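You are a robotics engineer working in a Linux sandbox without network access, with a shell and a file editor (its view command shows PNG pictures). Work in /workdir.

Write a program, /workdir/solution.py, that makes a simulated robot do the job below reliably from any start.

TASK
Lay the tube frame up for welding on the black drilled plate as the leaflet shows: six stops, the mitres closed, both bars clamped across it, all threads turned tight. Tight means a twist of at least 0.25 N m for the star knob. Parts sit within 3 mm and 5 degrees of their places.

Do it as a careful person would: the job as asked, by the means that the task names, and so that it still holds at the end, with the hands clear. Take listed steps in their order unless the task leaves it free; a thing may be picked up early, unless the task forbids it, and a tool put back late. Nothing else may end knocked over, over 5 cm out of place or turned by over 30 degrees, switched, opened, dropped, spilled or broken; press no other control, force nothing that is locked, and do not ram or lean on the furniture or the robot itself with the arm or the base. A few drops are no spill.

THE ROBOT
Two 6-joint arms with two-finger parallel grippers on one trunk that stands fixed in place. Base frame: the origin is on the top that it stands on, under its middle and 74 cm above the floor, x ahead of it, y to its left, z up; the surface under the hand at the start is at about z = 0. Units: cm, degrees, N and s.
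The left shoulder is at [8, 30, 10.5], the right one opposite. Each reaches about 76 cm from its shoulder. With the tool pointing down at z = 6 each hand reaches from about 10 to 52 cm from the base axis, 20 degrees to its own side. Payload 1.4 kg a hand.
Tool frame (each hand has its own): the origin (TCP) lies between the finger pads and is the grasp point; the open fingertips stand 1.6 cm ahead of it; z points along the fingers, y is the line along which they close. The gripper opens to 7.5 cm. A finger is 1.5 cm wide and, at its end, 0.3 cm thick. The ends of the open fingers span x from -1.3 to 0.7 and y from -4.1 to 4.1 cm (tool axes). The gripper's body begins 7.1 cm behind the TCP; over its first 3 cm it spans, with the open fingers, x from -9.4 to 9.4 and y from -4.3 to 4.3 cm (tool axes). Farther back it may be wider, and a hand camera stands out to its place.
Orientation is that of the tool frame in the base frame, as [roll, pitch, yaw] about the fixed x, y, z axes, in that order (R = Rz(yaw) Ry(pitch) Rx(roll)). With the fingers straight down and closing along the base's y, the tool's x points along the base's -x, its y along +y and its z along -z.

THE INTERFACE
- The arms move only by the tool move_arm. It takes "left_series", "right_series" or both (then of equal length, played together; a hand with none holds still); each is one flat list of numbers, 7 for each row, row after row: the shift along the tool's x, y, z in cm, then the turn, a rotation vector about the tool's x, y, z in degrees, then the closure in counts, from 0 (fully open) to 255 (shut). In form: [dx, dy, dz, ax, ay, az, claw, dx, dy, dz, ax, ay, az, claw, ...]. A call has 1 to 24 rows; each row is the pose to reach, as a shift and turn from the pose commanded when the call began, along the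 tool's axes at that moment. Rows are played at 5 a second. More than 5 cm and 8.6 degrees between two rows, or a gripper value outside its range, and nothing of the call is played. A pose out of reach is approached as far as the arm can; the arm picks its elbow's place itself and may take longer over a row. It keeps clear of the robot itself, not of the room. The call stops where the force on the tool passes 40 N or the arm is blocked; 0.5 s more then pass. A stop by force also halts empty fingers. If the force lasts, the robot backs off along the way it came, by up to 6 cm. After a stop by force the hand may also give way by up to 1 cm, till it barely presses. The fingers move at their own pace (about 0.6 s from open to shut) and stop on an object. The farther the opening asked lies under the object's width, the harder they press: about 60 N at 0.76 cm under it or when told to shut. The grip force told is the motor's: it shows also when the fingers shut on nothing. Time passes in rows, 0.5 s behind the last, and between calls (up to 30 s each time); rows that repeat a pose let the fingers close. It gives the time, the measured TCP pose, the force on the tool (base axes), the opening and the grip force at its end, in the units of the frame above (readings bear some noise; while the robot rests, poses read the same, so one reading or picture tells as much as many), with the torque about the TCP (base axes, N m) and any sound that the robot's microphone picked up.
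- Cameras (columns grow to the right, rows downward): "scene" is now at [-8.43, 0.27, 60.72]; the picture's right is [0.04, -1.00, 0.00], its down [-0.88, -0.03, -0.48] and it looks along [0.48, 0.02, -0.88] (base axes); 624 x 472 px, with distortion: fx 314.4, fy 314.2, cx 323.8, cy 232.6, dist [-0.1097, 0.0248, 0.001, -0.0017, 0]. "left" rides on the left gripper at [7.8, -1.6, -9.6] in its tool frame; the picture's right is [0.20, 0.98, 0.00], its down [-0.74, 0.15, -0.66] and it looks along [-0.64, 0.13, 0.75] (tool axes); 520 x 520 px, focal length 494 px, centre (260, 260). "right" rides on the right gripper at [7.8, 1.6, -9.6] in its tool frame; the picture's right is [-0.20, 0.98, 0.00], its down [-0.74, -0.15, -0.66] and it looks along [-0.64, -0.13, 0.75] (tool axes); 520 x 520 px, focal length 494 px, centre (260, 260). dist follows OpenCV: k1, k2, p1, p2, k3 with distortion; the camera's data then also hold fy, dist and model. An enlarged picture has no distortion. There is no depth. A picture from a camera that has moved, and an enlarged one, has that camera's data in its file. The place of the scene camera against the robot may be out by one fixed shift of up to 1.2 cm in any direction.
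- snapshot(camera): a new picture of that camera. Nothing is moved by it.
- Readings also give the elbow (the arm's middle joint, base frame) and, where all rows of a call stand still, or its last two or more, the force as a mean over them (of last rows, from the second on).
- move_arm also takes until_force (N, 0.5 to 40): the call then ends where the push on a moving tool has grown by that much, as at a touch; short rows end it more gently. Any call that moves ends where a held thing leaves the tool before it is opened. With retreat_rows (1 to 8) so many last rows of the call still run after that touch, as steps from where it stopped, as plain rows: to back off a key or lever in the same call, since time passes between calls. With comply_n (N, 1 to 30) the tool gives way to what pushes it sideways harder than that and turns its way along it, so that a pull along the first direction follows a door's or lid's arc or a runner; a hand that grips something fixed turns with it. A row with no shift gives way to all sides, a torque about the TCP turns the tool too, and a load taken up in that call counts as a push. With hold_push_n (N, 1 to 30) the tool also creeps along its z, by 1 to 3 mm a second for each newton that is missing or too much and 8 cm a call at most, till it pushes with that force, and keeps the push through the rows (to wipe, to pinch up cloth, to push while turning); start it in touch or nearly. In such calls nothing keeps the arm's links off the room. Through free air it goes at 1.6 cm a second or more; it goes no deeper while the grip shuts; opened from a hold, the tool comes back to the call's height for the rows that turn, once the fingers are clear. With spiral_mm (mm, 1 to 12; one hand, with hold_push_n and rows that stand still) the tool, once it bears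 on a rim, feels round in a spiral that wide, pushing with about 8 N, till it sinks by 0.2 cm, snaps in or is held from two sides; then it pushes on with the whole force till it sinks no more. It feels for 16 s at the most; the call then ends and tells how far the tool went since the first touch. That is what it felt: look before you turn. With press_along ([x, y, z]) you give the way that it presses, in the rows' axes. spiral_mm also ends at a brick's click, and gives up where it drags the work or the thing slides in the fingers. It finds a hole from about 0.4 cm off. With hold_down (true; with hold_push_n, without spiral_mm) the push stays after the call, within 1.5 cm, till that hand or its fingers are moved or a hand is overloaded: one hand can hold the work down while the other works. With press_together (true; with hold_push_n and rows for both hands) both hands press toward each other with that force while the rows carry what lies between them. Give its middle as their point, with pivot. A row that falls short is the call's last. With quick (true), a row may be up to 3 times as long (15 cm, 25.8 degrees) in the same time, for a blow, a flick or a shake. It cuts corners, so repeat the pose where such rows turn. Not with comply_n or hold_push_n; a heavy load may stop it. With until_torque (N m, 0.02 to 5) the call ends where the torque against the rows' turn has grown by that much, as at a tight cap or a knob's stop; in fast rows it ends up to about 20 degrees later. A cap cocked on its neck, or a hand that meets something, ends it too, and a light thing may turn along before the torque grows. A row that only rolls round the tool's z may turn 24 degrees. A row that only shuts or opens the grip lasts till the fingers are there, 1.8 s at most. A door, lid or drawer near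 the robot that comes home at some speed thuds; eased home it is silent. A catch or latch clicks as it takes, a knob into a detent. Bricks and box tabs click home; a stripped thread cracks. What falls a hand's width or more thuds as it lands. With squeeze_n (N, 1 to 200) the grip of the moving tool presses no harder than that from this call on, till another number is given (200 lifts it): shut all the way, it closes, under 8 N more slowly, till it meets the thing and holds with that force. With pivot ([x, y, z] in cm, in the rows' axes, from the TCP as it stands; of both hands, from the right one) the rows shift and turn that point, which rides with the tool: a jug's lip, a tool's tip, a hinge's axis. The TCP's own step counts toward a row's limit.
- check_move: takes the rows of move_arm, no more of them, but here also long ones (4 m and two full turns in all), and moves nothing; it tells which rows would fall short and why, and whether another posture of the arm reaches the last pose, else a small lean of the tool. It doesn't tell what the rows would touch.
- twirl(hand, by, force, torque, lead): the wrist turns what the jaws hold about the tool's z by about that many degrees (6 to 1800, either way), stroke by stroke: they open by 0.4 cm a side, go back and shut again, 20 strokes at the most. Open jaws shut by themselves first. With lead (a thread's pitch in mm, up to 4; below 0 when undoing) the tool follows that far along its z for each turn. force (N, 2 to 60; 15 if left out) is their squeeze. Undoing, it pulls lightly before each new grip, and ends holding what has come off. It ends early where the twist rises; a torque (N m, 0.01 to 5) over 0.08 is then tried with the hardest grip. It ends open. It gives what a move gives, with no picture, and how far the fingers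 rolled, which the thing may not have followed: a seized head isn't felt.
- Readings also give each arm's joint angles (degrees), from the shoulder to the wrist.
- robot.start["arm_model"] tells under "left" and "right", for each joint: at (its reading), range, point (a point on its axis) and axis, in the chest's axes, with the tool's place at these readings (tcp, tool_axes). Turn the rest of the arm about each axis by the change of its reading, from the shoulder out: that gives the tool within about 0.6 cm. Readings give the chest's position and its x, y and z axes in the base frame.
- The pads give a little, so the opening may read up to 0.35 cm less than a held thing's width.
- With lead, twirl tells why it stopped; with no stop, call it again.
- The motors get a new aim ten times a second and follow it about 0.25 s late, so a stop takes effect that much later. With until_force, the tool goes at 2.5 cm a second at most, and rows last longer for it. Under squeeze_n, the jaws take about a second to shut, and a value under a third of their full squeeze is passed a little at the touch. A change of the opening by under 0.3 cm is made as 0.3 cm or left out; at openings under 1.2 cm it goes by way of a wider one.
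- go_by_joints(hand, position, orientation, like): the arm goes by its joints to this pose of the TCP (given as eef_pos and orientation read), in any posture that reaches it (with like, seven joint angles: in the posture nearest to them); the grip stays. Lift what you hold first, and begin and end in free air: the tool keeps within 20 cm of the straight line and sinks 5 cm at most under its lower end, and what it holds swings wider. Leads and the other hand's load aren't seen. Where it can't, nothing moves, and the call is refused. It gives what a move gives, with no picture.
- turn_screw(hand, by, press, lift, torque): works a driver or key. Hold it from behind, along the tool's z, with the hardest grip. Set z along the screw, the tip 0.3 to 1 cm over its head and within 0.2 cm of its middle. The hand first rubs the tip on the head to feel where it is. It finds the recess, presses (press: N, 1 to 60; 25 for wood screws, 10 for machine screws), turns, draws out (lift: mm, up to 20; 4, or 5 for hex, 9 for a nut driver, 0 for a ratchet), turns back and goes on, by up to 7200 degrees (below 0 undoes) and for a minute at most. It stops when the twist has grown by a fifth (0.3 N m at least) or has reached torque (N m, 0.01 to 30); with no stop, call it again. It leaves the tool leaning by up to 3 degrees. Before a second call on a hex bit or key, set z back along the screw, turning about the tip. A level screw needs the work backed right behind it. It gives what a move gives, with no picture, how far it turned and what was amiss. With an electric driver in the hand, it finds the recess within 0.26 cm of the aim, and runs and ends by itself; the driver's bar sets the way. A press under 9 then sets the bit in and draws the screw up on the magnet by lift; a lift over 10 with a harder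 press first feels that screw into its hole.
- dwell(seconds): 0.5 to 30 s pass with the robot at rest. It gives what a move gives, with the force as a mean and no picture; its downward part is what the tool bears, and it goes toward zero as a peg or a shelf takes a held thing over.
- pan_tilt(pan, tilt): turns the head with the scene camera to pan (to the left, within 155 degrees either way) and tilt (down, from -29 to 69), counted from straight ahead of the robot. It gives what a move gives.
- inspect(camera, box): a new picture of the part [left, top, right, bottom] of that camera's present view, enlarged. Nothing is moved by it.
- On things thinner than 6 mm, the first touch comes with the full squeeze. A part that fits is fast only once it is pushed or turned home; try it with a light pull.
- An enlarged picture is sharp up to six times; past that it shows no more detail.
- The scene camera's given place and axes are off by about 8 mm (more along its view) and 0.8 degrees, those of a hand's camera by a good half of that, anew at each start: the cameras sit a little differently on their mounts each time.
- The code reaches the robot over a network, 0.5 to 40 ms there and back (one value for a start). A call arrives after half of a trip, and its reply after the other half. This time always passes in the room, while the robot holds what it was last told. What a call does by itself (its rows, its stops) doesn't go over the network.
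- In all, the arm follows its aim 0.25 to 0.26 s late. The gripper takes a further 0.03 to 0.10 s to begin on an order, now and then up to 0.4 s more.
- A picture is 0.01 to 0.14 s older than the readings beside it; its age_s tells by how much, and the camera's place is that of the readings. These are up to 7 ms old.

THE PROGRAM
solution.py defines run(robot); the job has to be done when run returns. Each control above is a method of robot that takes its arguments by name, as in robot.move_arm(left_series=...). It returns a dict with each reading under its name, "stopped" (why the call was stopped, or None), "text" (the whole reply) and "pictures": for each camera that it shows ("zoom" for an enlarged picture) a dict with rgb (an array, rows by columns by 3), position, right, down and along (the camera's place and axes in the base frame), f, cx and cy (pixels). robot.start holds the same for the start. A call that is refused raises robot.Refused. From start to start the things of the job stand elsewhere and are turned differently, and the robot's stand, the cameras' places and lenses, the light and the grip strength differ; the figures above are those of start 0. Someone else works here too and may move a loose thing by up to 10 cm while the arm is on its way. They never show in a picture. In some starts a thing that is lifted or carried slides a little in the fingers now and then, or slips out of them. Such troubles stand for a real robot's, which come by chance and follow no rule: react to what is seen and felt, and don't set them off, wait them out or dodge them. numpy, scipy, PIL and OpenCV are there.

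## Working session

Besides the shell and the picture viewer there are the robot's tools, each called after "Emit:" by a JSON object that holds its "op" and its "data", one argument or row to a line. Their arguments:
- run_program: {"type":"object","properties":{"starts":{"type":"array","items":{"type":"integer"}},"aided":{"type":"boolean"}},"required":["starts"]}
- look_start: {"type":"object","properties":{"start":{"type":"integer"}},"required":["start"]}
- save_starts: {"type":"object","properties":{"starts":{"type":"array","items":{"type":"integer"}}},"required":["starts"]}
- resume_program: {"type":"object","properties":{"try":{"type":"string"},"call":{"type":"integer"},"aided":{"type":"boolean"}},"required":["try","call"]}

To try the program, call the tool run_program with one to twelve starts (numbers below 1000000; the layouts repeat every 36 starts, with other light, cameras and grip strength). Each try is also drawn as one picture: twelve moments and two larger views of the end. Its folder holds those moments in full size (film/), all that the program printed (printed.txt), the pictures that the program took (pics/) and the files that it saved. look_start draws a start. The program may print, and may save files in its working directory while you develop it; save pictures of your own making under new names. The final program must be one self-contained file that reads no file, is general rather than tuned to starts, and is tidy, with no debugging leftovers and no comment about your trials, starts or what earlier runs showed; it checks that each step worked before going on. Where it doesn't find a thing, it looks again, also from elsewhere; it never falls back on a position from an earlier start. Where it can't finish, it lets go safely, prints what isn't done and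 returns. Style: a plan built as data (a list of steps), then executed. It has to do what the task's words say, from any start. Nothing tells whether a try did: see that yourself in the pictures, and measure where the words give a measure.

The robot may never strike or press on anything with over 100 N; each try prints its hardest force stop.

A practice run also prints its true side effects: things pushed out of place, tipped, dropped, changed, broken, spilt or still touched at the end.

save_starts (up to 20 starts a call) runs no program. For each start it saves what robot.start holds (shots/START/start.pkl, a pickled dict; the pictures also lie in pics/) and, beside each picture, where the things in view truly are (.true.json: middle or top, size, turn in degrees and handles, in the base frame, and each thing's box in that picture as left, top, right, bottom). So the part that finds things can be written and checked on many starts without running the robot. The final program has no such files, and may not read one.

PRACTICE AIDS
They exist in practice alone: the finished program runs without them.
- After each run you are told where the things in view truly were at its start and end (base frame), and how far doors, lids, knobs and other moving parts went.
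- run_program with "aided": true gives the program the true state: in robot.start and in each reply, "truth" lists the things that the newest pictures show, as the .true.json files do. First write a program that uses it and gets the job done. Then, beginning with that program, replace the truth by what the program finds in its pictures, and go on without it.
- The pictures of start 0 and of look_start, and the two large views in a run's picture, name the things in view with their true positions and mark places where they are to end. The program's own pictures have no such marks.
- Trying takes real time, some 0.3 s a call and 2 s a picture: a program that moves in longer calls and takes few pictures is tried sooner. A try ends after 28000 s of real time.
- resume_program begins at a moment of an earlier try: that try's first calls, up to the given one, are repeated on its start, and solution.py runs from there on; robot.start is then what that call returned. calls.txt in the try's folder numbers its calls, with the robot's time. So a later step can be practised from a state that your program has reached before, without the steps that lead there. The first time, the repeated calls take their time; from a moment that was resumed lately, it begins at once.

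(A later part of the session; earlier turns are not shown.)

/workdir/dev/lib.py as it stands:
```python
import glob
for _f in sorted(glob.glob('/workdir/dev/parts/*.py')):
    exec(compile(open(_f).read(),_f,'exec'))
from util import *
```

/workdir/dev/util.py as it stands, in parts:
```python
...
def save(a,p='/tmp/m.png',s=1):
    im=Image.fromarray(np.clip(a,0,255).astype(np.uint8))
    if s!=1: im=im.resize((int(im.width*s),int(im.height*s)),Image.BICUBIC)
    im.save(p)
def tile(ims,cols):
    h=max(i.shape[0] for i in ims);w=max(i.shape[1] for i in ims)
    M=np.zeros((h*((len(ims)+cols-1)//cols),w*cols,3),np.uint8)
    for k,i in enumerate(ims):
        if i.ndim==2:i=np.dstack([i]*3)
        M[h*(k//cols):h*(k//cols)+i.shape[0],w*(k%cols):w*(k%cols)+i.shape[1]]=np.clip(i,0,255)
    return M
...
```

```bash
cd /workdir/runs; ls | tail -14; cd 045_start123; cat printed.txt | head -30; grep -n -E "stock|SETBACK|carry|truth|STEP|drag|search" trace.txt | cut -c1-420 | head -60
```

```text
044_start14
044_start23
045_start123
045_start126
045_start129
045_start133
045_start134
045_start135
045_start137
045_start138
045_start140
045_start141
045_start142
045_start143
stage 9
While trying to lay the short tubes: the short tube does not go down between its stop and the mitres
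While trying to lay the short tubes: the short tube does not go down between its stop and the mitres
While trying to lay the short tubes: the short tube does not go down between its stop and the mitres
While trying to lay the short tubes: the short tube does not go down between its stop and the mitres
While trying to lay the short tubes: the short tube does not go down between its stop and the mitres
While trying to lay the short tubes: the short tube does not go down between its stop and the mitres
While trying to lay the short tubes: the short tube sticks on its way down
solution.py:724: RuntimeWarning: Mean of empty slice.
  return points[shown], pixels, unit(ahead - pixels)[:, ::-1] * (1, -1), shown.mean()
numpy/_core/_methods.py:144: RuntimeWarning: invalid value encountered in scalar divide
  ret = ret.dtype.type(ret / rcount)
While trying to lay the short tubes: the short tube does not go down between its stop and the mitres
While trying to lay the short tubes: a short tube does not get to its place
2457s cpu 252 [('insp', 139, 178, 0), ('go_b', 5, 14, 0), ('move', 779, 1639, 5294), ('snap', 236, 232, 0), ('chec', 42, 7, 126)]
call limit
1:[12] stock [('clamp ', 50.2, -21.8, 0.7, 0, 0.99), ('clamp ', 25.7, -22.9, 0.7, 0, 0.88), ('blue b', 29.7, -6.2, 1.4, 0, 0.77), ('star k', 52.0, -15.7, 1.5, 0, 0.99), ('star k', 44.0, -8.3, 1.5, 0, 0.95), ('stop p', 19.7, -2.7, 2.7, 0, 0.85), ('stop p', 36.4, -0.1, 2.7, 0, 0.85), ('stop p', 20.4, 3.1, 2.7, 0, 0.85), ('short ', 26.7, 65.9, 1.2, 0, 0.85), ('stop p', 16.7, -14.4, 2.7, 0, 0.82), ('stop p', 44.5, 1.5, 2
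3:[12] truth [('stop p', 20.7, 3.7, 2.7, 44.0, 0), ('stop p', 44.7, 2.3, 2.7, -158.0, 0), ('stop p', 14.2, 9.1, 2.7, -140.0, 0), ('stop p', 17.1, -13.8, 2.7, 94.0, 0), ('stop p', 20.0, -2.1, 2.7, 131.0, 0), ('stop p', 36.7, 0.6, 2.7, 64.0, 0), ('long m', 15.5, 45.1, 1.3, -1.0, 0), ('long m', 33.2, 50.9, 1.3, -4.0, 0), ('short ', 42.1, 66.1, 1.3, 103.0, 0), ('short ', 26.6, 66.5, 1.3, -144.0, 0), ('orange', 26.0, -22.
4:[12] STEP 1 learn the left arm's errors 0.00 0.00
5:[41] STEP 2 learn the right arm's errors 82.70 30.40
6:[67] STEP 3 find what the head does not see 91.20 146.80
7:[69] search right [19.04 10.49  0.  ] [] {'long tube': 2}
8:[71] search right [-8.96 33.58  0.  ] [('long tube', [8.6, 40.5, 1.2], 0.74), ('long tube', [-1.3, 30.0, 1.2], 0.61)] {'long tube': 1}
9:[78] search left [14.67 37.98  0.  ] [] {'long tube': 1}
10:[80] search left [ 3.28 14.84  0.  ] [('long tube', [-1.7, 30.1, 1.2], 0.66)] {}
11:[80] STEP 4 set the six stops 195.40 179.20
12:[80] carry stop pin left 1 8.11 [-17.45 -34.8    0.01] [-10.   10.    2.3] [-77.  40.  67.  61.  -7. -26.] [  1. -21. 133.  61. -11. -59.] 5.20
26:[101] carry stop pin left 5 8.54 [  2.2  -20.41   0.  ] [-0.  15.   2.3] [-45.  33.  76.  63. -11. -58.] [ 11.   4. 111.  60. -11. -69.] 5.20
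40:[121] carry stop pin left 4 8.77 [-13.82 -17.29   0.  ] [  0.  -15.    2.3] [-70.   6. 114.  58.  -1. -94.] [-34.  20.  92.  66.  -1.  95.] 5.20
54:[142] carry stop pin left 3 8.37 [-20.28 -11.94   0.01] [10.  10.   2.3] [-73.   0. 120.  57.  -1. -15.] [ -5.  22.  89.  67.  -0. -99.] 5.20
68:[162] carry stop pin left 2 9.04 [-14.51 -23.12   0.  ] [ 10.  -10.    2.3] [ -74.   16.  104.   58.   -1. -100.] [-20.  33.  74.  71.  -1.  97.] 5.20
82:[183] carry stop pin left 0 10.33 [ 10.22 -18.73  -0.  ] [-10.  -10.    2.3] [-33.  39.  68.  59. -23. -57.] [-51. -11. 125.  48.  18.  51.] 5.20
96:[204] STEP 5 lay the long tubes 438.00 179.20
97:[204] carry long tube left 1 9.40 [-1.72 30.11 -0.04] [7.45 0.   4.5 ] [ 34.  25.  96.  57.   0. -37.] [-7. 20. 94. 66. -0. 99.] 5.30
122:[240] carry long tube left 0 9.83 [ 8.63 40.47 -0.02] [-7.45  0.    4.5 ] [42. 53. 48. 72.  9. 62.] [-26. -10. 124.  60. -10. -61.] 5.30
153:[282] STEP 6 true up the long tubes 526.50 179.20
154:[282] STEP 7 lay the short tubes 526.50 179.20
155:[282] carry short tube left 0 11.70 [-23.94  24.22  -0.  ] [ -0.   -12.45   4.5 ] [ 61. -20. 141.  52.  -8. -60.] [-33.  24.  86.  60.   5.  35.] 5.30
202:[330] SETBACK the short tube does not go down between its stop and the mitres
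203:[333] STEP 7 lay the short tubes 594.60 595.50
204:[333] carry short tube left 0 25.92 [-24.16  24.31  -0.16] [ -0.   -12.45   4.5 ] [ 62. -20. 142.  52.  -8. -61.] [-33.  24.  86.  60.   5.  35.] 5.30
243:[367] SETBACK the short tube does not go down between its stop and the mitres
244:[370] STEP 7 lay the short tubes 644.50 645.40
245:[370] carry short tube left None 20.57 [-24.16  24.31  -0.16] [-28.49  31.55  -0.  ] [ 62. -20. 142.  52.  -8. -61.] [102.  -6. 130.  51.  11.  79.] 5.30
249:[378] carry short tube left 1 11.75 [-7.9  45.52 -0.02] [ 0.   12.45  4.5 ] [ 61.  32.  83.  44.  -7. -21.] [  7.   1. 115.  43.  -2.  -5.] 5.30
278:[412] carry short tube left 0 13.76 [-28.49  31.55  -0.  ] [  0.   -12.45   4.5 ] [ 77.  -3. 128.  58.  21. 105.] [-44.   5. 110.  49.  13.  44.] 5.30
328:[463] SETBACK the short tube does not go down between its stop and the mitres
329:[466] STEP 7 lay the short tubes 777.00 778.00
330:[466] carry short tube left 0 27.54 [-28.51  31.19  -0.16] [  0.   -12.45   4.5 ] [ 77.  -3. 128.  58.  21. 106.] [-44.   4. 110.  49.  13.  44.] 5.30
371:[502] SETBACK the short tube does not go down between its stop and the mitres
372:[505] STEP 7 lay the short tubes 821.70 822.60
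373:[505] carry short tube left None 32.06 [-28.51  31.19  -0.16] [ 1.5 34.7 -0. ] [ 77.  -3. 128.  58.  21. 106.] [ 48.  17. 106.  41. -14. -44.] 5.30
377:[513] carry short tube left 0 21.60 [ 1.5 34.7 -0. ] [  0.   -12.45   4.5 ] [ 40.  27.  93.  42. -12. -37.] [-36.  16.  98.  47.  11.  36.] 5.30
425:[564] SETBACK the short tube does not go down between its stop and the mitres
426:[567] STEP 7 lay the short tubes 907.90 908.80
427:[567] carry short tube left None 34.54 [ 3.08 34.79 -0.14] [-28.5   34.55   0.  ] [ 39.  30.  89.  43. -12. -35.] [ 94.  -0. 126.  43.  19.  66.] 5.30
431:[575] carry short tube left 0 26.15 [-28.5   34.55   0.  ] [  0.   -12.45   4.5 ] [105.   8. 117.  52.   1.  57.] [-31.  32.  75.  71.  -1.  33.] 5.30
476:[620] SETBACK the short tube does not go down between its stop and the mitres
477:[623] STEP 7 lay the short tubes 988.90 989.80
478:[623] carry short tube left None 36.18 [-28.23  34.58  -0.01] [-28.5   34.55   0.  ] [104.   8. 117.  53.   1.  58.] [105.   8. 117.  52.   1.  57.] 5.30
482:[631] carry short tube left 0 27.70 [-28.5   34.55   0.  ] [  0.   -12.45   4.5 ] [ 85.  -2. 127.  50.  11.  76.] [-40.  11. 103.  57.   5.  41.] 5.30
513:[668] SETBACK the short tube sticks on its way down
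515:[673] STEP 7 lay the short tubes 1061.00 1061.90
516:[673] carry short tube left None 38.23 [-28.6   34.52   0.04] [-1.5  34.68  0.  ] [ 85.  -2. 127.  51.  12.  76.] [ 47.  18. 104.  49.  -7. -45.] 5.30
520:[682] carry short tube left 0 28.18 [-1.5  34.68  0.  ] [  0.   -12.45   4.5 ] [ 42.  24.  96.  43. -13. -38.] [-35.  18.  94.  49.  10.  35.] 5.30
560:[723] SETBACK the short tube does not go down between its stop and the mitres
561:[726] STEP 7 lay the short tubes 1137.10 1138.00
562:[726] carry short tube left None 44.66 [-1.66 34.81 -0.12] [ 1.5 34.7  0. ] [ 42.  24.  97.  42. -12. -39.] [ 39.  29.  89.  44. -12. -36.] 5.30
566:[734] carry short tube left None 42.87 [ 1.5 34.7  0. ] [-1.5  34.68  0.  ] [ 40.  29.  89.  53.  -6. -38.] [ 43.  24.  96.  51.  -6. -41.] 5.30
575:[750] carry short tube left None 42.85 [-1.5  34.68  0.  ] [-1.5  34.68  0.  ] [ 43.  24.  96.  51.  -6. -41.] [ 43.  24.  96.  51.  -6. -41.] 5.30
584:[766] carry short tube left None 42.85 [-1.5  34.68  0.  ] [-1.5  34.68  0.  ] [ 43.  24.  96.  51.  -6. -41.] [ 43.  24.  96.  51.  -6. -41.] 5.30
593:[782] carry short tube left None 42.85 [-1.5  34.68  0.  ] [-1.5  34.68  0.  ] [ 43.  24.  96.  51.  -6. -41.] [ 43.  24.  96.  51.  -6. -41.] 5.30
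602:[798] carry short tube left None 42.85 [-1.5  34.68  0.  ] [-1.5  34.68  0.  ] [ 43.  24.  96.  51.  -6. -41.] [ 43.  24.  96.  51.  -6. -41.] 5.30
613:[817] carry short tube left None 42.85 [-1.5  34.68  0.  ] [-1.5  34.68  0.  ] [ 43.  24.  96.  51.  -6. -41.] [ 43.  24.  96.  51.  -6. -41.] 5.30
622:[833] carry short tube left None 42.85 [-1.5  34.68  0.  ] [-1.5  34.68  0.  ] [ 43.  24.  96.  51.  -6. -41.] [ 43.  24.  96.  51.  -6. -41.] 5.30
631:[849] carry short tube left None 42.85 [-1.5  34.68  0.  ] [-1.5  34.68  0.  ] [ 43.  24.  96.  51.  -6. -41.] [ 43.  24.  96.  51.  -6. -41.] 5.30
```

```bash
cd /workdir/runs/045_start123; sed -n '3p' trace.txt; sed -n '97,160p' trace.txt | cut -c1-200; ls tr | head -3; ls tr/pano*; cat ../../dev/util.py
```

```text
[12] truth [('stop p', 20.7, 3.7, 2.7, 44.0, 0), ('stop p', 44.7, 2.3, 2.7, -158.0, 0), ('stop p', 14.2, 9.1, 2.7, -140.0, 0), ('stop p', 17.1, -13.8, 2.7, 94.0, 0), ('stop p', 20.0, -2.1, 2.7, 131.0, 0), ('stop p', 36.7, 0.6, 2.7, 64.0, 0), ('long m', 15.5, 45.1, 1.3, -1.0, 0), ('long m', 33.2, 50.9, 1.3, -4.0, 0), ('short ', 42.1, 66.1, 1.3, 103.0, 0), ('short ', 26.6, 66.5, 1.3, -144.0, 0), ('orange', 26.0, -22.2, 0.7, -10.0, 0), ('orange', 50.6, -21.0, 0.7, 87.0, 0), ('star k', 44.3, -7.5, 1.5, 64.0, 0), ('star k', 52.3, -14.9, 1.5, -30.0, 0)]
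[204] carry long tube left 1 9.40 [-1.72 30.11 -0.04] [7.45 0.   4.5 ] [ 34.  25.  96.  57.   0. -37.] [-7. 20. 94. 66. -0. 99.] 5.30
[208] refind long t m0.63 s0.96 c0.97 v0.52 #32 [-0.23 -0.05 -0.2 ]
[209] TEXT check_move ['every row is in reach']
[212] refind long t m0.61 s0.93 c0.99 v0.51 #33 [ 0.51 -0.03  0.13]
[212] miss [-0.55 -0.07 -0.21]
[213] grip 2.49 50.10
[217] holes 6 [-0.02  0.02 -0.    0.03 -0.05 -0.08]
[219] ends long t m0.00 s1.00 c0.00 v0.00 #34 #35 1.00
[219] load long t m0.00 s0.78 c0.00 v0.00 #36 [-0.41  0.01 -0.18  0.48 -0.26  0.16]
[221] holes 5 [-0.01  0.03 -0.02  0.03  0.06 -0.07]
[223] ends long t m0.00 s0.93 c0.00 v0.00 #37 #38 0.79
[223] load long t m0.00 s0.86 c0.00 v0.00 #39 [ 0.01 -0.   -0.01  0.15 -0.28  0.05]
[223] aim [ 0.05 -0.05 -0.03] [ 0.01  0.03 -0.15  0.29  0.02 -0.  ]
[224] enter [ 0.05 -0.01 -0.  ] [2.4, -0.2, -2.0]
[226] holes 6 [-0.03 -0.01 -0.01 -0.05  0.07 -0.02]
[228] ends long t m0.00 s0.99 c0.00 v0.00 #40 #41 0.96
[228] load long t m0.00 s0.83 c0.00 v0.00 #42 [ 0.03 -0.01 -0.04 -0.01  0.03 -0.06]
[228] settle [-0.04 -0.07 -0.01  0.16 -0.09  0.04]
[229] push 0.00 [-0.12  0.04  0.11] [-0.18 -0.1   0.02]
[230] push 0.30 [-0.09  0.05  0.09] [-0.12 -0.16  0.02]
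[231] push 0.60 [-0.08  0.04  0.1 ] [-0.06 -0.15  0.03]
[232] push 0.90 [-0.11  0.06  0.09] [-0.16 -0.19  0.02]
[233] push 1.20 [-0.09  0.08  0.1 ] [-0.11 -0.07  0.03]
[234] push 1.50 [-0.08  0.08  0.09] [-0.11 -0.13 -0.04]
[240] measure long t m0.81 s0.97 c0.95 v0.44 #43 #44 #45 [ 0.13 -0.09 -0.04  0.03  0.01  0.01]
[240] carry long tube left 0 9.83 [ 8.63 40.47 -0.02] [-7.45  0.    4.5 ] [42. 53. 48. 72.  9. 62.] [-26. -10. 124.  60. -10. -61.] 5.30
[243] refind long t m0.73 s0.93 c0.82 v0.61 #46 [ 0.07  0.22 -0.16]
[244] TEXT check_move ['every row is in reach']
[247] refind long t m0.70 s0.92 c0.75 v0.64 #47 [ 0.07 -0.31  0.31]
[247] miss [ 0.39  0.06 -0.47]
[250] refind long t m0.67 s0.86 c0.77 v0.65 #48 [ 0.02 -0.1   0.01]
[250] miss [-0.21  0.08 -0.04]
[251] grip 2.46 49.70
[255] holes 8 [ 0.01  0.01 -0.04  0.08  0.12  0.11]
[257] ends long t m0.00 s0.58 c0.00 v0.00 #49 #50 0.54
[257] load long t m0.00 s0.76 c0.00 v0.00 #51 [ 0.   -0.01  0.02  0.42 -0.13  0.26]
[259] holes 6 [-0.02  0.05 -0.01 -0.03  0.03  0.04]
[261] ends long t m0.00 s0.63 c0.00 v0.00 #52 #53 0.58
[261] load long t m0.00 s0.69 c0.00 v0.00 #54 [-0.01  0.   -0.    0.    0.02 -0.1 ]
[261] aim [0.14 0.07 0.08] [ 0.02 -0.06  0.09  0.05 -0.53 -0.01]
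[262] enter [ 0.01 -0.04 -0.02] [0.1, 0.4, -0.3]
[264] holes 6 [ 0.    0.01 -0.03  0.08  0.19  0.04]
[266] ends long t m0.00 s0.46 c0.00 v0.00 #55 #56 0.50
[266] load long t m0.00 s0.74 c0.00 v0.00 #57 [-0.03 -0.04 -0.14  0.08  0.52 -0.19]
[266] settle [-0.09 -0.04  0.12 -0.16  0.62  0.37]
[268] holes 6 [ 0.    0.01 -0.06  0.06  0.27  0.02]
[270] ends long t m0.00 s0.52 c0.00 v0.00 #58 #59 0.50
[270] load long t m0.00 s0.82 c0.00 v0.00 #60 [ 0.01 -0.02 -0.08 -1.4   0.35  0.19]
[270] settle [-0.01  0.15  0.2   1.45  0.59  0.11]
[271] push 0.00 [0.24 0.04 0.36] [-0.99  0.25  0.51]
[272] push 0.30 [0.27 0.02 0.35] [-1.05  0.26  0.39]
[273] push 0.60 [0.25 0.04 0.35] [-0.79  0.42  0.37]
[274] push 0.90 [0.28 0.01 0.36] [-0.93  0.36 -0.01]
[275] push 1.20 [0.26 0.03 0.35] [-0.78  0.24  0.1 ]
[276] push 1.50 [0.23 0.04 0.37] [-0.74  0.3   0.21]
[282] measure long t m0.48 s0.75 c0.81 v0.44 #61 #62 #63 [-0.06  0.11 -0.01 -0.02 -0.01 -0.38]
[282] STEP 6 true up the long tubes 526.50 179.20
[282] STEP 7 lay the short tubes 526.50 179.20
[282] carry short tube left 0 11.70 [-23.94  24.22  -0.  ] [ -0.   -12.45   4.5 ] [ 61. -20. 141.  52.  -8. -60.] [-33.  24.  86.  60.   5.  35.] 5.30
[285] refind short  m0.49 s0.85 c0.95 v0.55 #64 [ 0.17  0.09 -0.26]
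[286] TEXT check_move ['every row is in reach']
[289] refind short  m0.50 s0.85 c0.96 v0.60 #65 [-0.39 -0.01  0.1 ]
[289] miss [ 0.32 -0.05 -0.28]
[290] grip 2.49 50.00
002.jpg
003.jpg
004.jpg
tr/pano001.jpg
import numpy as np, json, cv2, pickle, glob
from PIL import Image
np.set_printoptions(precision=3,suppress=True,linewidth=170)
def load(p):
    p=p[:-4] if p.endswith('.png') else p
    d=json.load(open(p+'.json')); d={k:(np.array(v) if isinstance(v,list) else v) for k,v in d.items()}
    d['rgb']=np.array(Image.open(p+'.png').convert('RGB')); return d
def save(a,p='/tmp/m.png',s=1):
    im=Image.fromarray(np.clip(a,0,255).astype(np.uint8))
    if s!=1: im=im.resize((int(im.width*s),int(im.height*s)),Image.BICUBIC)
    im.save(p)
def tile(ims,cols):
    h=max(i.shape[0] for i in ims);w=max(i.shape[1] for i in ims)
    M=np.zeros((h*((len(ims)+cols-1)//cols),w*cols,3),np.uint8)
    for k,i in enumerate(ims):
        if i.ndim==2:i=np.dstack([i]*3)
        M[h*(k//cols):h*(k//cols)+i.shape[0],w*(k%cols):w*(k%cols)+i.shape[1]]=np.clip(i,0,255)
    return M
def gridview(v,frame,half,z,den=60,gamma=0.7):
    import lib
    g=lib.level_grid((-half[0],-half[1]),half,z,den); im=lib.sample(v.rgb.astype(np.float32),v.project(lib.apply(frame,g)))
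    im=(255*(im/255)**gamma).astype(np.uint8).copy()
    for x in np.arange(-int(half[0]),half[0],0.5):
        for y in np.arange(-int(half[1]),half[1],0.5):
            cv2.circle(im,(int((y+half[1])*den),int((x+half[0])*den)),2 if (x%1==0 and y%1==0) else 1,(0,255,0) if x==0 or y==0 else (0,0,255),-1)
    return im
def overlay(part,v,size=260,half=None,draw=True,g=0.8):
    import lib
    s=v.scale_at(part.middle); h=half or max(part.kind.size)*0.62+0.3; z=size/(2*h*s); c=v.project(part.middle)
    M=np.array([[z,0,size/2-z*c[0]],[0,z,size/2-z*c[1]]]); im=cv2.warpAffine(v.rgb,M,(size,size),flags=cv2.INTER_CUBIC); im=(255*(im/255)**g).astype(np.uint8)
    if draw:
        _,px,n,_=lib.visible_edges(part,v)
        for p in px*z+M[:,2]: cv2.circle(im,(int(p[0]*16),int(p[1]*16)),10,(0,255,0),-1,cv2.LINE_AA,4)
        cv2.putText(im,f'{part.support:.2f} {part.colour:.2f} {part.seen:.2f}',(3,14),0,0.45,(255,255,0),1)
    return im
def plot(series,w=520,h=260,title='',lines=True):
    im=np.full((h,w,3),255,np.uint8); xs=np.concatenate([np.asarray(s[0],float) for s in series]); ys=np.concatenate([np.asarray(s[1],float) for s in series])
    x0,x1,y0,y1=xs.min(),xs.max()+1e-9,ys.min(),ys.max()+1e-9
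    f=lambda x,y:(int(10+(x-x0)/(x1-x0)*(w-20)),int(h-10-(y-y0)/(y1-y0)*(h-30)))
    cv2.line(im,f(x0,0),f(x1,0),(200,200,200)); cv2.line(im,f(0,y0),f(0,y1),(200,200,200))
    for (x,y),c in zip(series,[(200,0,0),(0,0,220),(0,150,0),(0,0,0)]):
        P=[f(a,b) for a,b in zip(x,y)]
        for p in P: cv2.circle(im,p,2,c,-1)
        if lines:
            for p,q in zip(P,P[1:]): cv2.line(im,p,q,c,1,cv2.LINE_AA)
    cv2.putText(im,f'{title} x {x0:.2f}..{x1:.2f} y {y0:.2f}..{y1:.2f}',(5,14),0,0.45,(0,0,0),1); return im
```

```bash
cd /workdir/runs/045_start123; python3 -c "
import sys;sys.path.insert(0,'/workdir/dev')
from util import *
ims=[np.array(Image.open(f'tr/{n:03d}.jpg')) for n in (32,33,46,47,49,50,61,62,63,64)]
p=np.array(Image.open('tr/pano001.jpg').resize((1500,1020)))[150:900]
save(np.vstack([p,tile(ims,5)]))"
```

```text
(no output)
```

View /tmp/m.png

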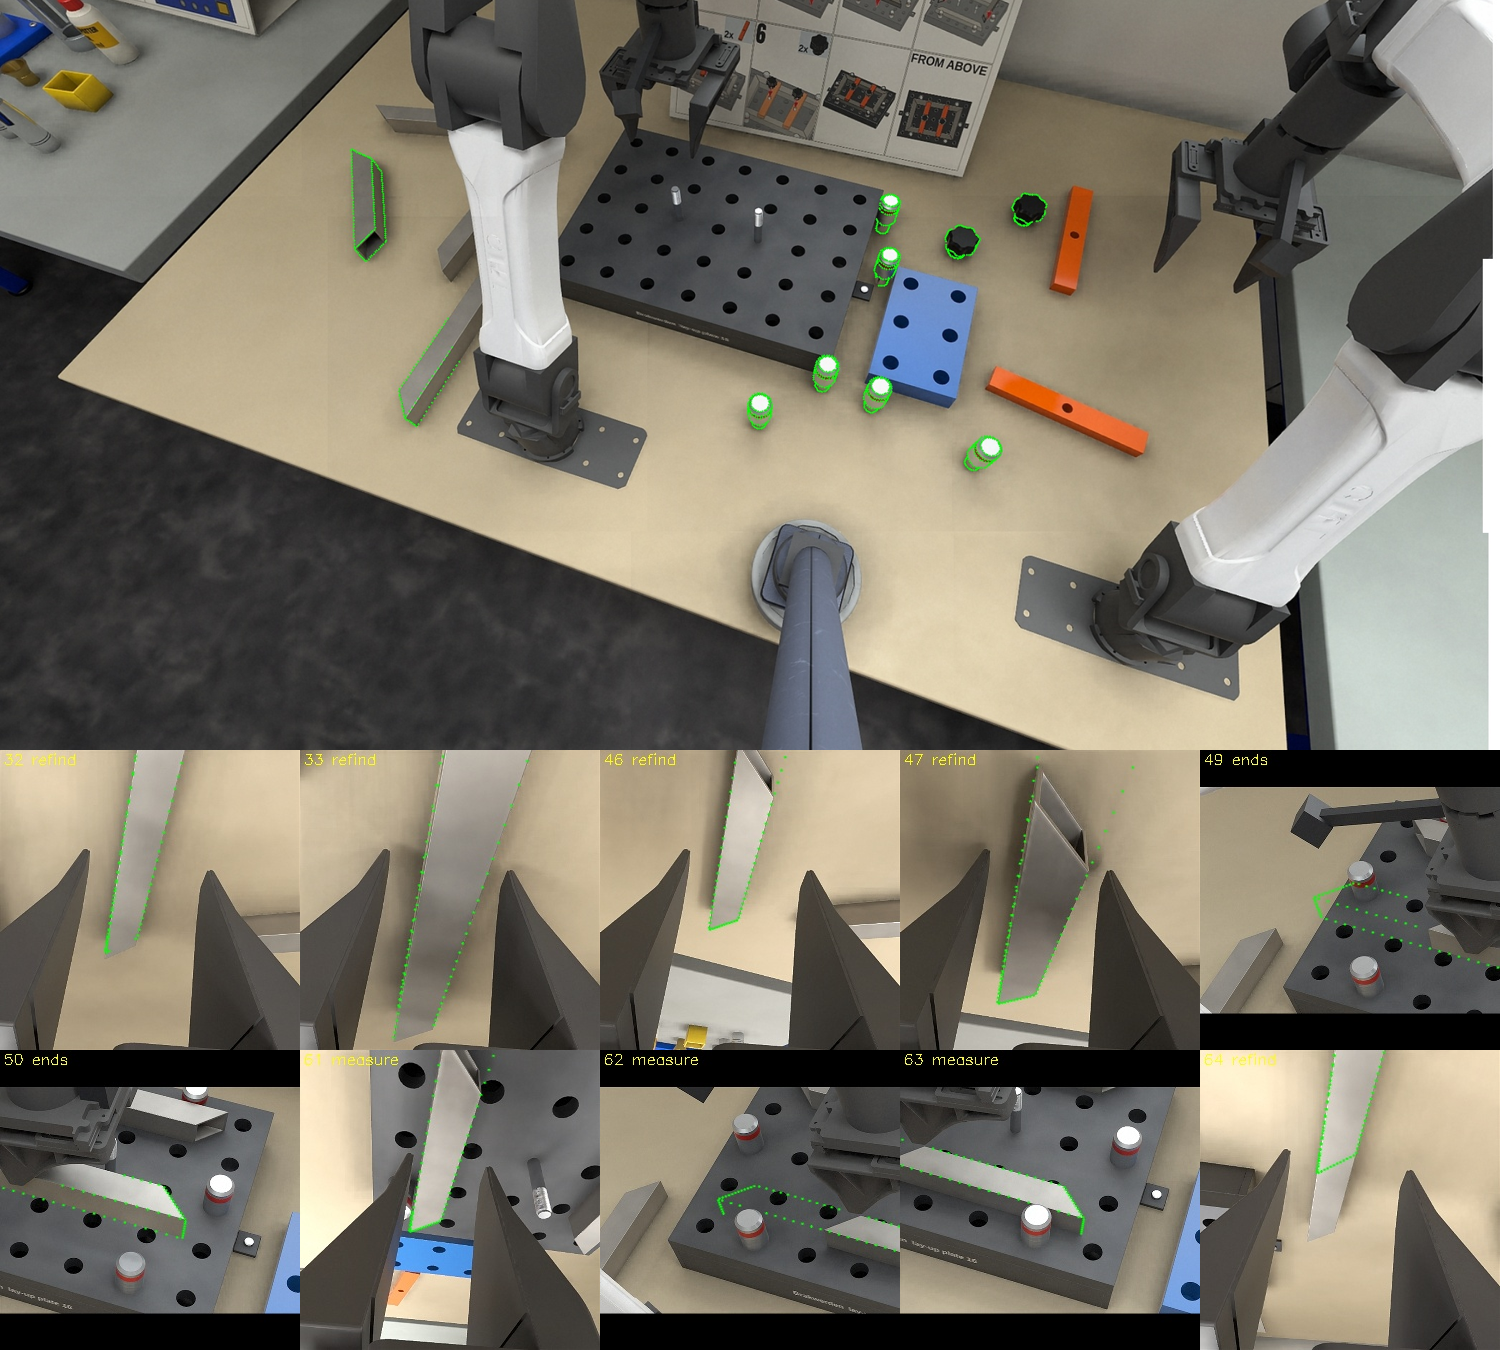

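```bash
cd /workdir/runs/045_start133; grep -n -E "SETBACK|carry|STEP|drag|search" trace.txt | cut -c1-200 | head -36; echo; cd ../045_start138; cat printed.txt | head; grep -n -E "SETBACK|carry|STEP|drag|search|truth" trace.txt | cut -c1-330 | head -60
```

```text
4:[12] STEP 1 learn the left arm's errors 0.00 0.00
5:[49] STEP 2 learn the right arm's errors 82.50 24.80
6:[74] STEP 3 find what the head does not see 99.00 152.60
7:[76] search right [ 12.51 -41.27   0.  ] [('clamp bar', [-0.2, -38.7, 0.7], 1.0), ('clamp bar', [-2.2, -44.1, 0.7], 0.97), ('stop pin', [-16.4, -25.1, 2.8], 0.88)] {}
8:[76] STEP 4 set the six stops 99.00 160.70
9:[76] carry stop pin right 3 8.37 [-16.42 -25.12   0.09] [10.  10.   2.3] [-74.   0. 120.  58.  -1. -91.] [ 10.  26.  84.  69.   0. -99.] 5.20
23:[97] carry stop pin right 0 8.40 [ 14.5  -20.12  -0.  ] [-10.  -10.    2.3] [-25.  46.  58.  68. -10. -54.] [-25. -16. 130.  55.   7.  40.] 5.20
37:[116] carry stop pin right 1 11.80 [ 17.24 -45.37   0.  ] [-10.   10.    2.3] [-41.  54.  54.  22. -18. -14.] [ 58. -30. 144.  45. -47. -65.] 5.20
51:[136] carry stop pin left 5 12.18 [-18.33   5.39   0.01] [-0.  15.   2.3] [-82.  54.  44.  55.   9.  22.] [-57.  44.  56.  51.  -8. -14.] 5.20
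58:[152] SETBACK the left arm was stopped: stopped in row 5 (left hand): the held thing left the tool; the commanded pose is now the measured one
65:[178] STEP 4 set the six stops 366.40 347.60
66:[178] carry stop pin left 5 12.02 [-18.04   5.24   0.  ] [-0.  15.   2.3] [-82.  55.  42.  55.   9.  22.] [-57.  44.  56.  51.  -8. -14.] 5.20
83:[204] carry stop pin right 4 17.16 [-13.88  -9.99   0.  ] [  0.  -15.    2.3] [-49. -37. 145.  58.   1. -81.] [-18.   8. 105.  65.  -0.  94.] 5.80
90:[220] SETBACK the right arm was stopped: stopped in row 7 (right hand): the held thing left the tool; the commanded pose is now the measured one
98:[243] STEP 4 set the six stops 480.20 491.40
99:[243] carry stop pin right 2 26.34 [-20.81  -2.49   0.  ] [ 10.  -10.    2.3] [ -8. -18. 139.  74.  -7. -23.] [-25.  23.  89.  65.  11. -95.] 5.80
102:[248] carry stop pin left None 39.57 [-20.84  -2.5    0.09] [-5.  15.   2.3] [-79.  56.  43.  50.  -4. 110.] [ -72.   44.   55.   73.   11. -107.] 6.40
105:[258] carry stop pin left None 39.46 [-21.13  -2.54   0.11] [-10.   15.    2.3] [-78.  63.  31.  48. -12.  57.] [-69.  48.  47.  70.  -5. -18.] 6.85
117:[277] SETBACK a pose is out of the left arm's reach
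118:[280] STEP 4 set the six stops 598.70 599.60
119:[280] carry stop pin left None 17.62 [-21.23  -2.56  -0.03] [-10.   15.    2.3] [-78.  61.  36.  45. -12.  57.] [-68.  48.  46.  72.   7.  39.] 6.85
122:[282] SETBACK a pose is out of the left arm's reach
123:[285] STEP 4 set the six stops 608.10 609.10
124:[285] carry stop pin left None 19.24 [-21.23  -2.56  -0.03] [-10.   15.    2.3] [-78.  61.  36.  45. -12.  57.] [-69.  47.  47.  70.   1.  10.] 6.85
127:[287] SETBACK a pose is out of the left arm's reach
128:[289] STEP 4 set the six stops 614.60 615.50
129:[289] carry stop pin left None 19.72 [-21.23  -2.56  -0.03] [-10.   15.    2.3] [-78.  61.  37.  44. -12.  57.] [-70.  48.  46.  75. -10. -48.] 6.85
132:[291] SETBACK a pose is out of the left arm's reach
133:[293] STEP 4 set the six stops 622.70 623.60
134:[293] carry stop pin left None 22.10 [-21.23  -2.56  -0.03] [-10.   15.    2.3] [-78.  61.  37.  44. -12.  57.] [-68.  48.  45.  75.   9.  54.] 6.85
137:[295] SETBACK a pose is out of the left arm's reach
138:[297] STEP 4 set the six stops 632.00 632.90
139:[297] carry stop pin left None 24.39 [-21.23  -2.56  -0.03] [-10.   15.    2.3] [-78.  61.  36.  44. -12.  57.] [-69.  47.  47.  70.  -2.  -4.] 6.85
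142:[299] SETBACK a pose is out of the left arm's reach
143:[301] STEP 4 set the six stops 639.60 640.50
144:[301] carry stop pin left None 25.62 [-21.23  -2.56  -0.03] [-10.   15.    2.3] [-78.  61.  36.  45. -12.  57.] [-69.  48.  46.  72.  -7. -33.] 6.85

stage 7
While trying to set the six stops: the right arm was stopped: stopped in row 12 (right hand): the held thing left the tool; the commanded pose is now the measured one
While trying to set the six stops: a stop pin is not where it was
2498s cpu 577 [('insp', 76, 72, 0), ('go_b', 4, 16, 0), ('move', 644, 1452, 4991), ('snap', 195, 210, 0), ('chec', 44, 7, 132)]
Traceback (most recent call last):
  File "solution.py", line 2747, in run
3:[12] truth [('stop p', 33.8, -8.6, 2.7, -105.0, 24), ('stop p', 38.7, -11.7, 2.7, 13.0, 0), ('stop p', 15.3, 4.8, 2.7, 46.0, 0), ('stop p', 45.2, -18.4, 1.2, 88.0, 90), ('stop p', 12.1, -0.7, 2.7, 42.0, 0), ('stop p', 16.1, -9.8, 2.7, -52.0, 0), ('long m', 38.6, 40.2, 1.3, 1.0, 0), ('long m', 19.6, 46.9, 1.3, -176.0, 0), ('sho
4:[12] STEP 1 learn the left arm's errors 0.00 0.00
5:[44] STEP 2 learn the right arm's errors 96.00 36.00
6:[73] STEP 3 find what the head does not see 108.20 167.70
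7:[75] search right [19.77  3.17  0.  ] [] {'long tube': 1}
8:[78] search right [-8.77 34.3   0.  ] [('long tube', [-14.9, 35.9, 1.2], 0.64)] {'long tube': 1}
9:[84] search left [25.42 47.51  0.  ] [] {'long tube': 1}
10:[87] search left [-10.84 -67.98   0.  ] [] {'long tube': 1}
11:[94] search right [ 23.7  -52.49   0.  ] [] {'long tube': 1}
12:[97] search right [-10.9   10.97  -0.  ] [] {'long tube': 1}
13:[100] search right [  0.01 -14.12   0.  ] [] {'long tube': 1}
14:[102] search right [-20.18  18.56   0.  ] [('long tube', [-16.4, 35.7, 1.2], 0.63)] {'long tube': 1}
15:[109] search left [12.22 33.95  0.  ] [] {'long tube': 1}
16:[111] search left [44.53 66.02  0.  ] [] {'long tube': 1}
17:[113] search left [-8.51 57.57  0.  ] [('long tube', [-8.8, 42.2, 1.2], 0.61)] {'long tube': 1}
18:[116] search left [-17.49 -48.84   0.  ] [] {'long tube': 1}
19:[123] search right [ 11.85 -48.84   0.  ] [] {'long tube': 1}
20:[125] search right [ 27.41 -23.4    0.  ] [] {'long tube': 1}
21:[127] search right [-2.64 31.8   0.  ] [] {'long tube': 1}
22:[129] search right [-33.89 -13.35   0.  ] [] {'long tube': 1}
23:[129] STEP 4 set the six stops 335.70 368.90
24:[129] carry stop pin right 0 7.88 [-19.17  -6.18   0.01] [-10.  -10.    2.3] [77. 19. 99. 47.  3. 11.] [61. 17. 96. 51.  1. -3.] 5.20
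38:[148] carry stop pin left 1 8.07 [-18.37 -20.81   0.01] [-10.   10.    2.3] [-74.  32.  81.  60.  -7. -34.] [-25. -11. 127.  58.  -8. -37.] 5.20
52:[175] carry stop pin right 4 8.93 [-22.39 -11.7    0.  ] [  0.  -15.    2.3] [ 76.  15. 104.  58.   1. -32.] [50. 26. 83. 67.  1. 68.] 5.20
66:[200] carry stop pin right 2 9.14 [  4.2 -22.7   0. ] [ 10.  -10.    2.3] [ 31.   9. 111.  32.  -6. -17.] [37. 37. 65. 53. 16. 33.] 5.20
80:[219] carry stop pin left 3 10.54 [ -0.67 -20.64   0.25] [10.  10.   2.3] [-53.  51.  48.  75.  -9. -40.] [ -23.   28.   86.   68.   11. -100.] 5.20
97:[248] carry stop pin right None 80.22 [  8.06 -29.26   1.18] [-19.27  -0.68   1.2 ] [ 19.  17. 110.  21. -10. -21.] [ 79.  24. 101.  22.   1.  -1.] 5.20
105:[270] carry stop pin right None 80.14 [-19.27  -0.68   1.2 ] [-19.27  -0.68   1.2 ] [ 79.  24. 101.  22.   1.  -1.] [ 79.  24. 101.  22.   1.  -1.] 5.20
113:[285] carry stop pin right None 80.14 [-19.27  -0.68   1.2 ] [-19.27  -0.68   1.2 ] [ 79.  24. 101.  22.   1.  -1.] [ 79.  24. 101.  22.   1.  -1.] 5.20
121:[300] carry stop pin right None 80.14 [-19.27  -0.68   1.2 ] [-19.27  -0.68   1.2 ] [ 79.  24. 101.  22.   1.  -1.] [ 79.  24. 101.  22.   1.  -1.] 5.20
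129:[315] carry stop pin right None 80.14 [-19.27  -0.68   1.2 ] [-19.27  -0.68   1.2 ] [ 79.  24. 101.  22.   1.  -1.] [ 79.  24. 101.  22.   1.  -1.] 5.20
137:[330] carry stop pin right None 80.14 [-19.27  -0.68   1.2 ] [-19.27  -0.68   1.2 ] [ 79.  24. 101.  22.   1.  -1.] [ 79.  24. 101.  22.   1.  -1.] 5.20
145:[345] carry stop pin right None 80.14 [-19.27  -0.68   1.2 ] [-19.27  -0.68   1.2 ] [ 79.  24. 101.  22.   1.  -1.] [ 79.  24. 101.  22.   1.  -1.] 5.20
153:[360] carry stop pin right None 80.14 [-19.27  -0.68   1.2 ] [-19.27  -0.68   1.2 ] [ 79.  24. 101.  22.   1.  -1.] [ 79.  24. 101.  22.   1.  -1.] 5.20
161:[375] carry stop pin right None 80.14 [-19.27  -0.68   1.2 ] [-19.27  -0.68   1.2 ] [ 79.  24. 101.  22.   1.  -1.] [ 79.  24. 101.  22.   1.  -1.] 5.20
169:[390] carry stop pin right None 80.14 [-19.27  -0.68   1.2 ] [-19.27  -0.68   1.2 ] [ 79.  24. 101.  22.   1.  -1.] [ 79.  24. 101.  22.   1.  -1.] 5.20
177:[405] carry stop pin right None 80.14 [-19.27  -0.68   1.2 ] [-19.27  -0.68   1.2 ] [ 79.  24. 101.  22.   1.  -1.] [ 79.  24. 101.  22.   1.  -1.] 5.20
185:[420] carry stop pin right None 80.14 [-19.27  -0.68   1.2 ] [-19.27  -0.68   1.2 ] [ 79.  24. 101.  22.   1.  -1.] [ 79.  24. 101.  22.   1.  -1.] 5.20
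193:[435] carry stop pin right None 80.14 [-19.27  -0.68   1.2 ] [-19.27  -0.68   1.2 ] [ 79.  24. 101.  22.   1.  -1.] [ 79.  24. 101.  22.   1.  -1.] 5.20
201:[450] carry stop pin right None 80.14 [-19.27  -0.68   1.2 ] [-19.27  -0.68   1.2 ] [ 79.  24. 101.  22.   1.  -1.] [ 79.  24. 101.  22.   1.  -1.] 5.20
211:[468] carry stop pin right None 80.14 [-19.27  -0.68   1.2 ] [-19.27  -0.68   1.2 ] [ 79.  24. 101.  22.   1.  -1.] [ 79.  24. 101.  22.   1.  -1.] 5.20
219:[483] carry stop pin right None 80.14 [-19.27  -0.68   1.2 ] [-19.27  -0.68   1.2 ] [ 79.  24. 101.  22.   1.  -1.] [ 79.  24. 101.  22.   1.  -1.] 5.20
227:[498] carry stop pin right None 80.14 [-19.27  -0.68   1.2 ] [-19.27  -0.68   1.2 ] [ 79.  24. 101.  22.   1.  -1.] [ 79.  24. 101.  22.   1.  -1.] 5.20
235:[513] carry stop pin right None 80.14 [-19.27  -0.68   1.2 ] [-19.27  -0.68   1.2 ] [ 79.  24. 101.  22.   1.  -1.] [ 79.  24. 101.  22.   1.  -1.] 5.20
243:[528] carry stop pin right None 80.14 [-19.27  -0.68   1.2 ] [-19.27  -0.68   1.2 ] [ 79.  24. 101.  22.   1.  -1.] [ 79.  24. 101.  22.   1.  -1.] 5.20
251:[543] carry stop pin right None 80.14 [-19.27  -0.68   1.2 ] [-19.27  -0.68   1.2 ] [ 79.  24. 101.  22.   1.  -1.] [ 79.  24. 101.  22.   1.  -1.] 5.20
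259:[558] carry stop pin right None 80.14 [-19.27  -0.68   1.2 ] [-19.27  -0.68   1.2 ] [ 79.  24. 101.  22.   1.  -1.] [ 79.  24. 101.  22.   1.  -1.] 5.20
267:[573] carry stop pin right None 80.14 [-19.27  -0.68   1.2 ] [-19.27  -0.68   1.2 ] [ 79.  24. 101.  22.   1.  -1.] [ 79.  24. 101.  22.   1.  -1.] 5.20
275:[588] carry stop pin right None 80.14 [-19.27  -0.68   1.2 ] [-19.27  -0.68   1.2 ] [ 79.  24. 101.  22.   1.  -1.] [ 79.  24. 101.  22.   1.  -1.] 5.20
283:[603] carry stop pin right None 80.14 [-19.27  -0.68   1.2 ] [-19.27  -0.68   1.2 ] [ 79.  24. 101.  22.   1.  -1.] [ 79.  24. 101.  22.   1.  -1.] 5.20
291:[618] carry stop pin right None 80.14 [-19.27  -0.68   1.2 ] [-19.27  -0.68   1.2 ] [ 79.  24. 101.  22.   1.  -1.] [ 79.  24. 101.  22.   1.  -1.] 5.20
299:[633] carry stop pin right None 80.14 [-19.27  -0.68   1.2 ] [-19.27  -0.68   1.2 ] [ 79.  24. 101.  22.   1.  -1.] [ 79.  24. 101.  22.   1.  -1.] 5.20
307:[648] carry stop pin right None 80.14 [-19.27  -0.68   1.2 ] [-19.27  -0.68   1.2 ] [ 79.  24. 101.  22.   1.  -1.] [ 79.  24. 101.  22.   1.  -1.] 5.20
315:[663] carry stop pin right None 80.14 [-19.27  -0.68   1.2 ] [-19.27  -0.68   1.2 ] [ 79.  24. 101.  22.   1.  -1.] [ 79.  24. 101.  22.   1.  -1.] 5.20
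323:[678] carry stop pin right None 80.14 [-19.27  -0.68   1.2 ] [-19.27  -0.68   1.2 ] [ 79.  24. 101.  22.   1.  -1.] [ 79.  24. 101.  22.   1.  -1.] 5.20
331:[693] carry stop pin right None 80.14 [-19.27  -0.68   1.2 ] [-19.27  -0.68   1.2 ] [ 79.  24. 101.  22.   1.  -1.] [ 79.  24. 101.  22.   1.  -1.] 5.20
339:[708] carry stop pin right None 80.14 [-19.27  -0.68   1.2 ] [-19.27  -0.68   1.2 ] [ 79.  24. 101.  22.   1.  -1.] [ 79.  24. 101.  22.   1.  -1.] 5.20
347:[723] carry stop pin right None 80.14 [-19.27  -0.68   1.2 ] [-19.27  -0.68   1.2 ] [ 79.  24. 101.  22.   1.  -1.] [ 79.  24. 101.  22.   1.  -1.] 5.20
355:[738] carry stop pin right None 80.14 [-19.27  -0.68   1.2 ] [-19.27  -0.68   1.2 ] [ 79.  24. 101.  22.   1.  -1.] [ 79.  24. 101.  22.   1.  -1.] 5.20
363:[753] carry stop pin right None 80.14 [-19.27  -0.68   1.2 ] [-19.27  -0.68   1.2 ] [ 79.  24. 101.  22.   1.  -1.] [ 79.  24. 101.  22.   1.  -1.] 5.20
```

```bash
cd /workdir/runs/045_start138; grep -n -E "SETBACK|carry|STEP|drag|search|truth" trace.txt | grep -v "None 80.14" | cut -c1-330 | tail -n +29 | head -30; cat cks.txt | cut -c1-50 | head -14; cat ../../dev/ck.py; cd ../045_start133; sed -n '99,122p' trace.txt | cut -c1-200;  grep -n -E "SETBACK|carry|STEP|drag|search" trace.txt | cut -c1-200 | tail -12;
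```

```text
380:[793] truth [('stop p', 44.5, 21.0, 5.0, -133.0, 0), ('stop p', 44.5, 1.0, 5.0, 73.0, 0), ('stop p', 24.5, 1.0, 5.0, 16.0, 0), ('stop p', 15.8, 13.4, 1.2, 167.0, 90), ('stop p', 34.5, -4.0, 5.0, 116.0, 0), ('stop p', 24.5, 21.0, 5.0, -7.0, 0), ('long m', 38.6, 40.2, 1.3, 1.0, 0), ('long m', 19.6, 46.9, 1.3, -176.0, 0), ('sho
381:[793] STEP 4 set the six stops 1674.30 1697.20
382:[793] carry stop pin left None 34.28 [-19.31  -0.24   1.19] [-24.93  44.98   1.2 ] [-61.  -5. 134.  54.  -1. -44.] [ 78.   4. 125.  54.   0. -61.] 5.20
386:[802] SETBACK a stop pin is not where it was
394:[826] truth [('stop p', 44.5, 21.0, 5.0, -133.0, 0), ('stop p', 44.5, 1.0, 5.0, 73.0, 0), ('stop p', 24.5, 1.0, 5.0, 16.0, 0), ('stop p', 8.9, 4.9, 1.2, 95.0, 90), ('stop p', 34.5, -4.0, 5.0, 116.0, 0), ('stop p', 24.5, 21.0, 5.0, -7.0, 0), ('long m', 38.6, 40.2, 1.3, 1.0, 0), ('long m', 19.6, 46.9, 1.3, -176.0, 0), ('short 
395:[826] STEP 4 set the six stops 1754.00 1738.70
396:[826] carry stop pin left None 30.13 [-28.31  -6.09   1.21] [-5.  10.   2.3] [-57.  16. 118.  61. -18.  53.] [ 14.  -4. 140.  46. -71. -90.] 5.20
413:[851] carry stop pin left 5 8.97 [-5.  10.   2.3] [-0.  15.   2.3] [-20.  -1. 117.  56.  -3. -13.] [ -9.   7. 108.  61. -10. -54.] 5.20
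430:[873] STEP 5 lay the long tubes 1850.60 1738.70
431:[873] carry long tube left 0 9.35 [ 4.13 29.17 -0.01] [-7.45  0.    4.5 ] [ 16.  22. 100.  52.  -3. -18.] [-42.   7. 109.  61.  -8. -51.] 5.30
460:[913] carry long tube left 1 10.20 [-14.91  35.92  -0.  ] [ 7.45 -0.    4.5 ] [ 51. -13. 138.  44. -14. -48.] [-25.  30.  78.  67. -19. -67.] 5.30
484:[947] STEP 6 true up the long tubes 1924.80 1738.70
44 step 2 next 203s cpu 33 [('insp', 12, 18, 0), (
73 step 3 next 299s cpu 42 [('insp', 12, 18, 0), (
129 step 4 next 592s cpu 90 [('insp', 12, 18, 0), 
148 stop pin 645s cpu 101 [('insp', 12, 18, 0), ('
175 stop pin 718s cpu 110 [('insp', 12, 18, 0), ('
200 stop pin 785s cpu 116 [('insp', 12, 18, 0), ('
219 stop pin 835s cpu 121 [('insp', 12, 18, 0), ('
248 stop pin 921s cpu 125 [('insp', 12, 18, 0), ('
270 stop pin 997s cpu 138 [('insp', 12, 18, 0), ('
285 stop pin 1045s cpu 151 [('insp', 12, 18, 0), (
300 stop pin 1095s cpu 164 [('insp', 12, 18, 0), (
315 stop pin 1139s cpu 178 [('insp', 12, 18, 0), (
330 stop pin 1179s cpu 190 [('insp', 12, 18, 0), (
345 stop pin 1219s cpu 202 [('insp', 12, 18, 0), (
from lib import *
import lib,sys
sys.modules.setdefault('__main__')
class _R:
    class Refused(Exception): pass
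    n=0
def trace(*a): pass
def checkpoint(*a): pass
lib.trace=trace; lib.checkpoint=checkpoint
def ck(run,n=None):
    d=sorted(glob.glob(f'/workdir/runs/{run}*'))[-1] if not glob.glob(f'/workdir/runs/{run}') else f'/workdir/runs/{run}'
    ns=sorted(int(f.split('_')[-1][:-4]) for f in glob.glob(d+'/ck_*.pkl')); n=max(x for x in ns if n is None or x<=n)
    objs={k:v for k,v in vars(lib).items()}; objs['robot']=_R()
    class U(pickle.Unpickler):
        def persistent_load(s,k): return objs[k]
    return U(open(f'{d}/ck_{n}.pkl','rb')).load()
def bench(s):
    objs={k:v for k,v in vars(lib).items()}; objs['robot']=_R()
    class U(pickle.Unpickler):
        def persistent_load(s,k): return objs[k]
    return U(open(f'/workdir/dev/b/{s}.pkl','rb')).load()
def survey_view(run,b,first):
    from util import load
    d=f'/workdir/runs/{run}'; v=stitch(b.head.wide,[View(load(f'{d}/pics/{first+k:03d}_zoom.png')) for k in range(12)],3); v.frame=b.head.fix@v.told
    v.screens=b.screens()+[pl for p in b.parts() for pl in p.solids]; return v
[243] carry stop pin right 2 26.34 [-20.81  -2.49   0.  ] [ 10.  -10.    2.3] [ -8. -18. 139.  74.  -7. -23.] [-25.  23.  89.  65.  11. -95.] 5.80
[247] refind stop p m0.55 s0.71 c0.57 v1.00 #36 [-0.03 -0.01  0.09]
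[248] TEXT check_move ["right hand would fall short: row 1, 2, 3 (row 1: the arm would meet the robot's body; short by 2.9 cm and 14.0 degrees; another posture of the arm reaches the last pose)"]
[248] carry stop pin left None 39.57 [-20.84  -2.5    0.09] [-5.  15.   2.3] [-79.  56.  43.  50.  -4. 110.] [ -72.   44.   55.   73.   11. -107.] 6.40
[257] refind stop p m0.88 s0.88 c0.94 v1.00 #37 [-0.29 -0.04  0.02]
[258] TEXT check_move ["left hand would fall short: row 2, 3 (row 2: the arm would meet the robot's body; short by 0.5 cm and 0.0 degrees; no clear posture reaches the last pose from here)"]
[258] carry stop pin left None 39.46 [-21.13  -2.54   0.11] [-10.   15.    2.3] [-78.  63.  31.  48. -12.  57.] [-69.  48.  47.  70.  -5. -18.] 6.85
[262] refind stop p m0.85 s0.88 c0.98 v0.83 #38 [ 0.1  -0.03 -0.07]
[263] TEXT check_move ['every row is in reach']
[266] refind stop p m0.91 s0.91 c0.98 v1.00 #39 [-0.15 -0.02 -0.09]
[266] miss [0.39 0.05 0.36]
[269] refind stop p m0.90 s0.90 c0.98 v1.00 #40 [ 0.01  0.01 -0.02]
[269] miss [ 0.24 -0.67  0.47]
[272] refind stop p m0.90 s0.90 c0.98 v1.00 #41 [-0.06  0.02  0.04]
[272] miss [ 0.05 -0.07  0.13]
[273] grip 2.28 50.80
[277] holes 13 [ 0.09  0.06 -0.    0.1   0.05  0.01]
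[277] load stop p m0.30 s0.45 c0.50 v0.75 #42 [  0.32  -0.08   0.77  -0.46 -28.62  -0.04]
[277] SETBACK a pose is out of the left arm's reach
[280] STEP 4 set the six stops 598.70 599.60
[280] carry stop pin left None 17.62 [-21.23  -2.56  -0.03] [-10.   15.    2.3] [-78.  61.  36.  45. -12.  57.] [-68.  48.  46.  72.   7.  39.] 6.85
[282] holes 11 [ 0.    0.05 -0.01  0.07 -0.02  0.02]
[282] load stop p m0.37 s0.38 c0.97 v0.89 #43 [-0.02  0.08  0.07  0.42 19.81  0.07]
[282] SETBACK a pose is out of the left arm's reach
276:[480] STEP 4 set the six stops 935.20 941.90
277:[485] search left [ 4.59 11.2   0.  ] [] {'stop pin': 1}
278:[487] search left [-13.1   -9.82   0.  ] [] {'stop pin': 1}
279:[493] search right [-24.92 -34.45   0.  ] [('stop pin', [-26.5, -20.2, 1.2], 0.75)] {}
280:[493] carry stop pin right None 26.56 [-24.23 -21.65   1.2 ] [ -5.  -15.    2.3] [-122.  -20.  150.   48.   47.   91.] [-60.  22. 109.  72.  34. -52.] 5.20
284:[500] SETBACK a stop pin is not where it was
293:[521] STEP 4 set the six stops 1011.90 1019.10
294:[526] search left [9.43 1.64 0.  ] [] {'stop pin': 1}
295:[528] search left [-32.9  -26.41   0.  ] [('stop pin', [-26.7, -20.6, 1.2], 0.66)] {'stop pin': 1}
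296:[536] search right [  5.69 -17.02   0.  ] [] {'stop pin': 1}
297:[539] search right [-35.94 -33.12   0.  ] [('stop pin', [-26.7, -20.1, 1.2], 0.67)] {}
298:[539] carry stop pin right 2 26.11 [-24.17 -21.14   1.21] [ 10.  -10.    2.3] [-132.   -6.  147.   48.   29.  -68.] [-32.  26.  94.  61.  58.  94.] 5.20
```

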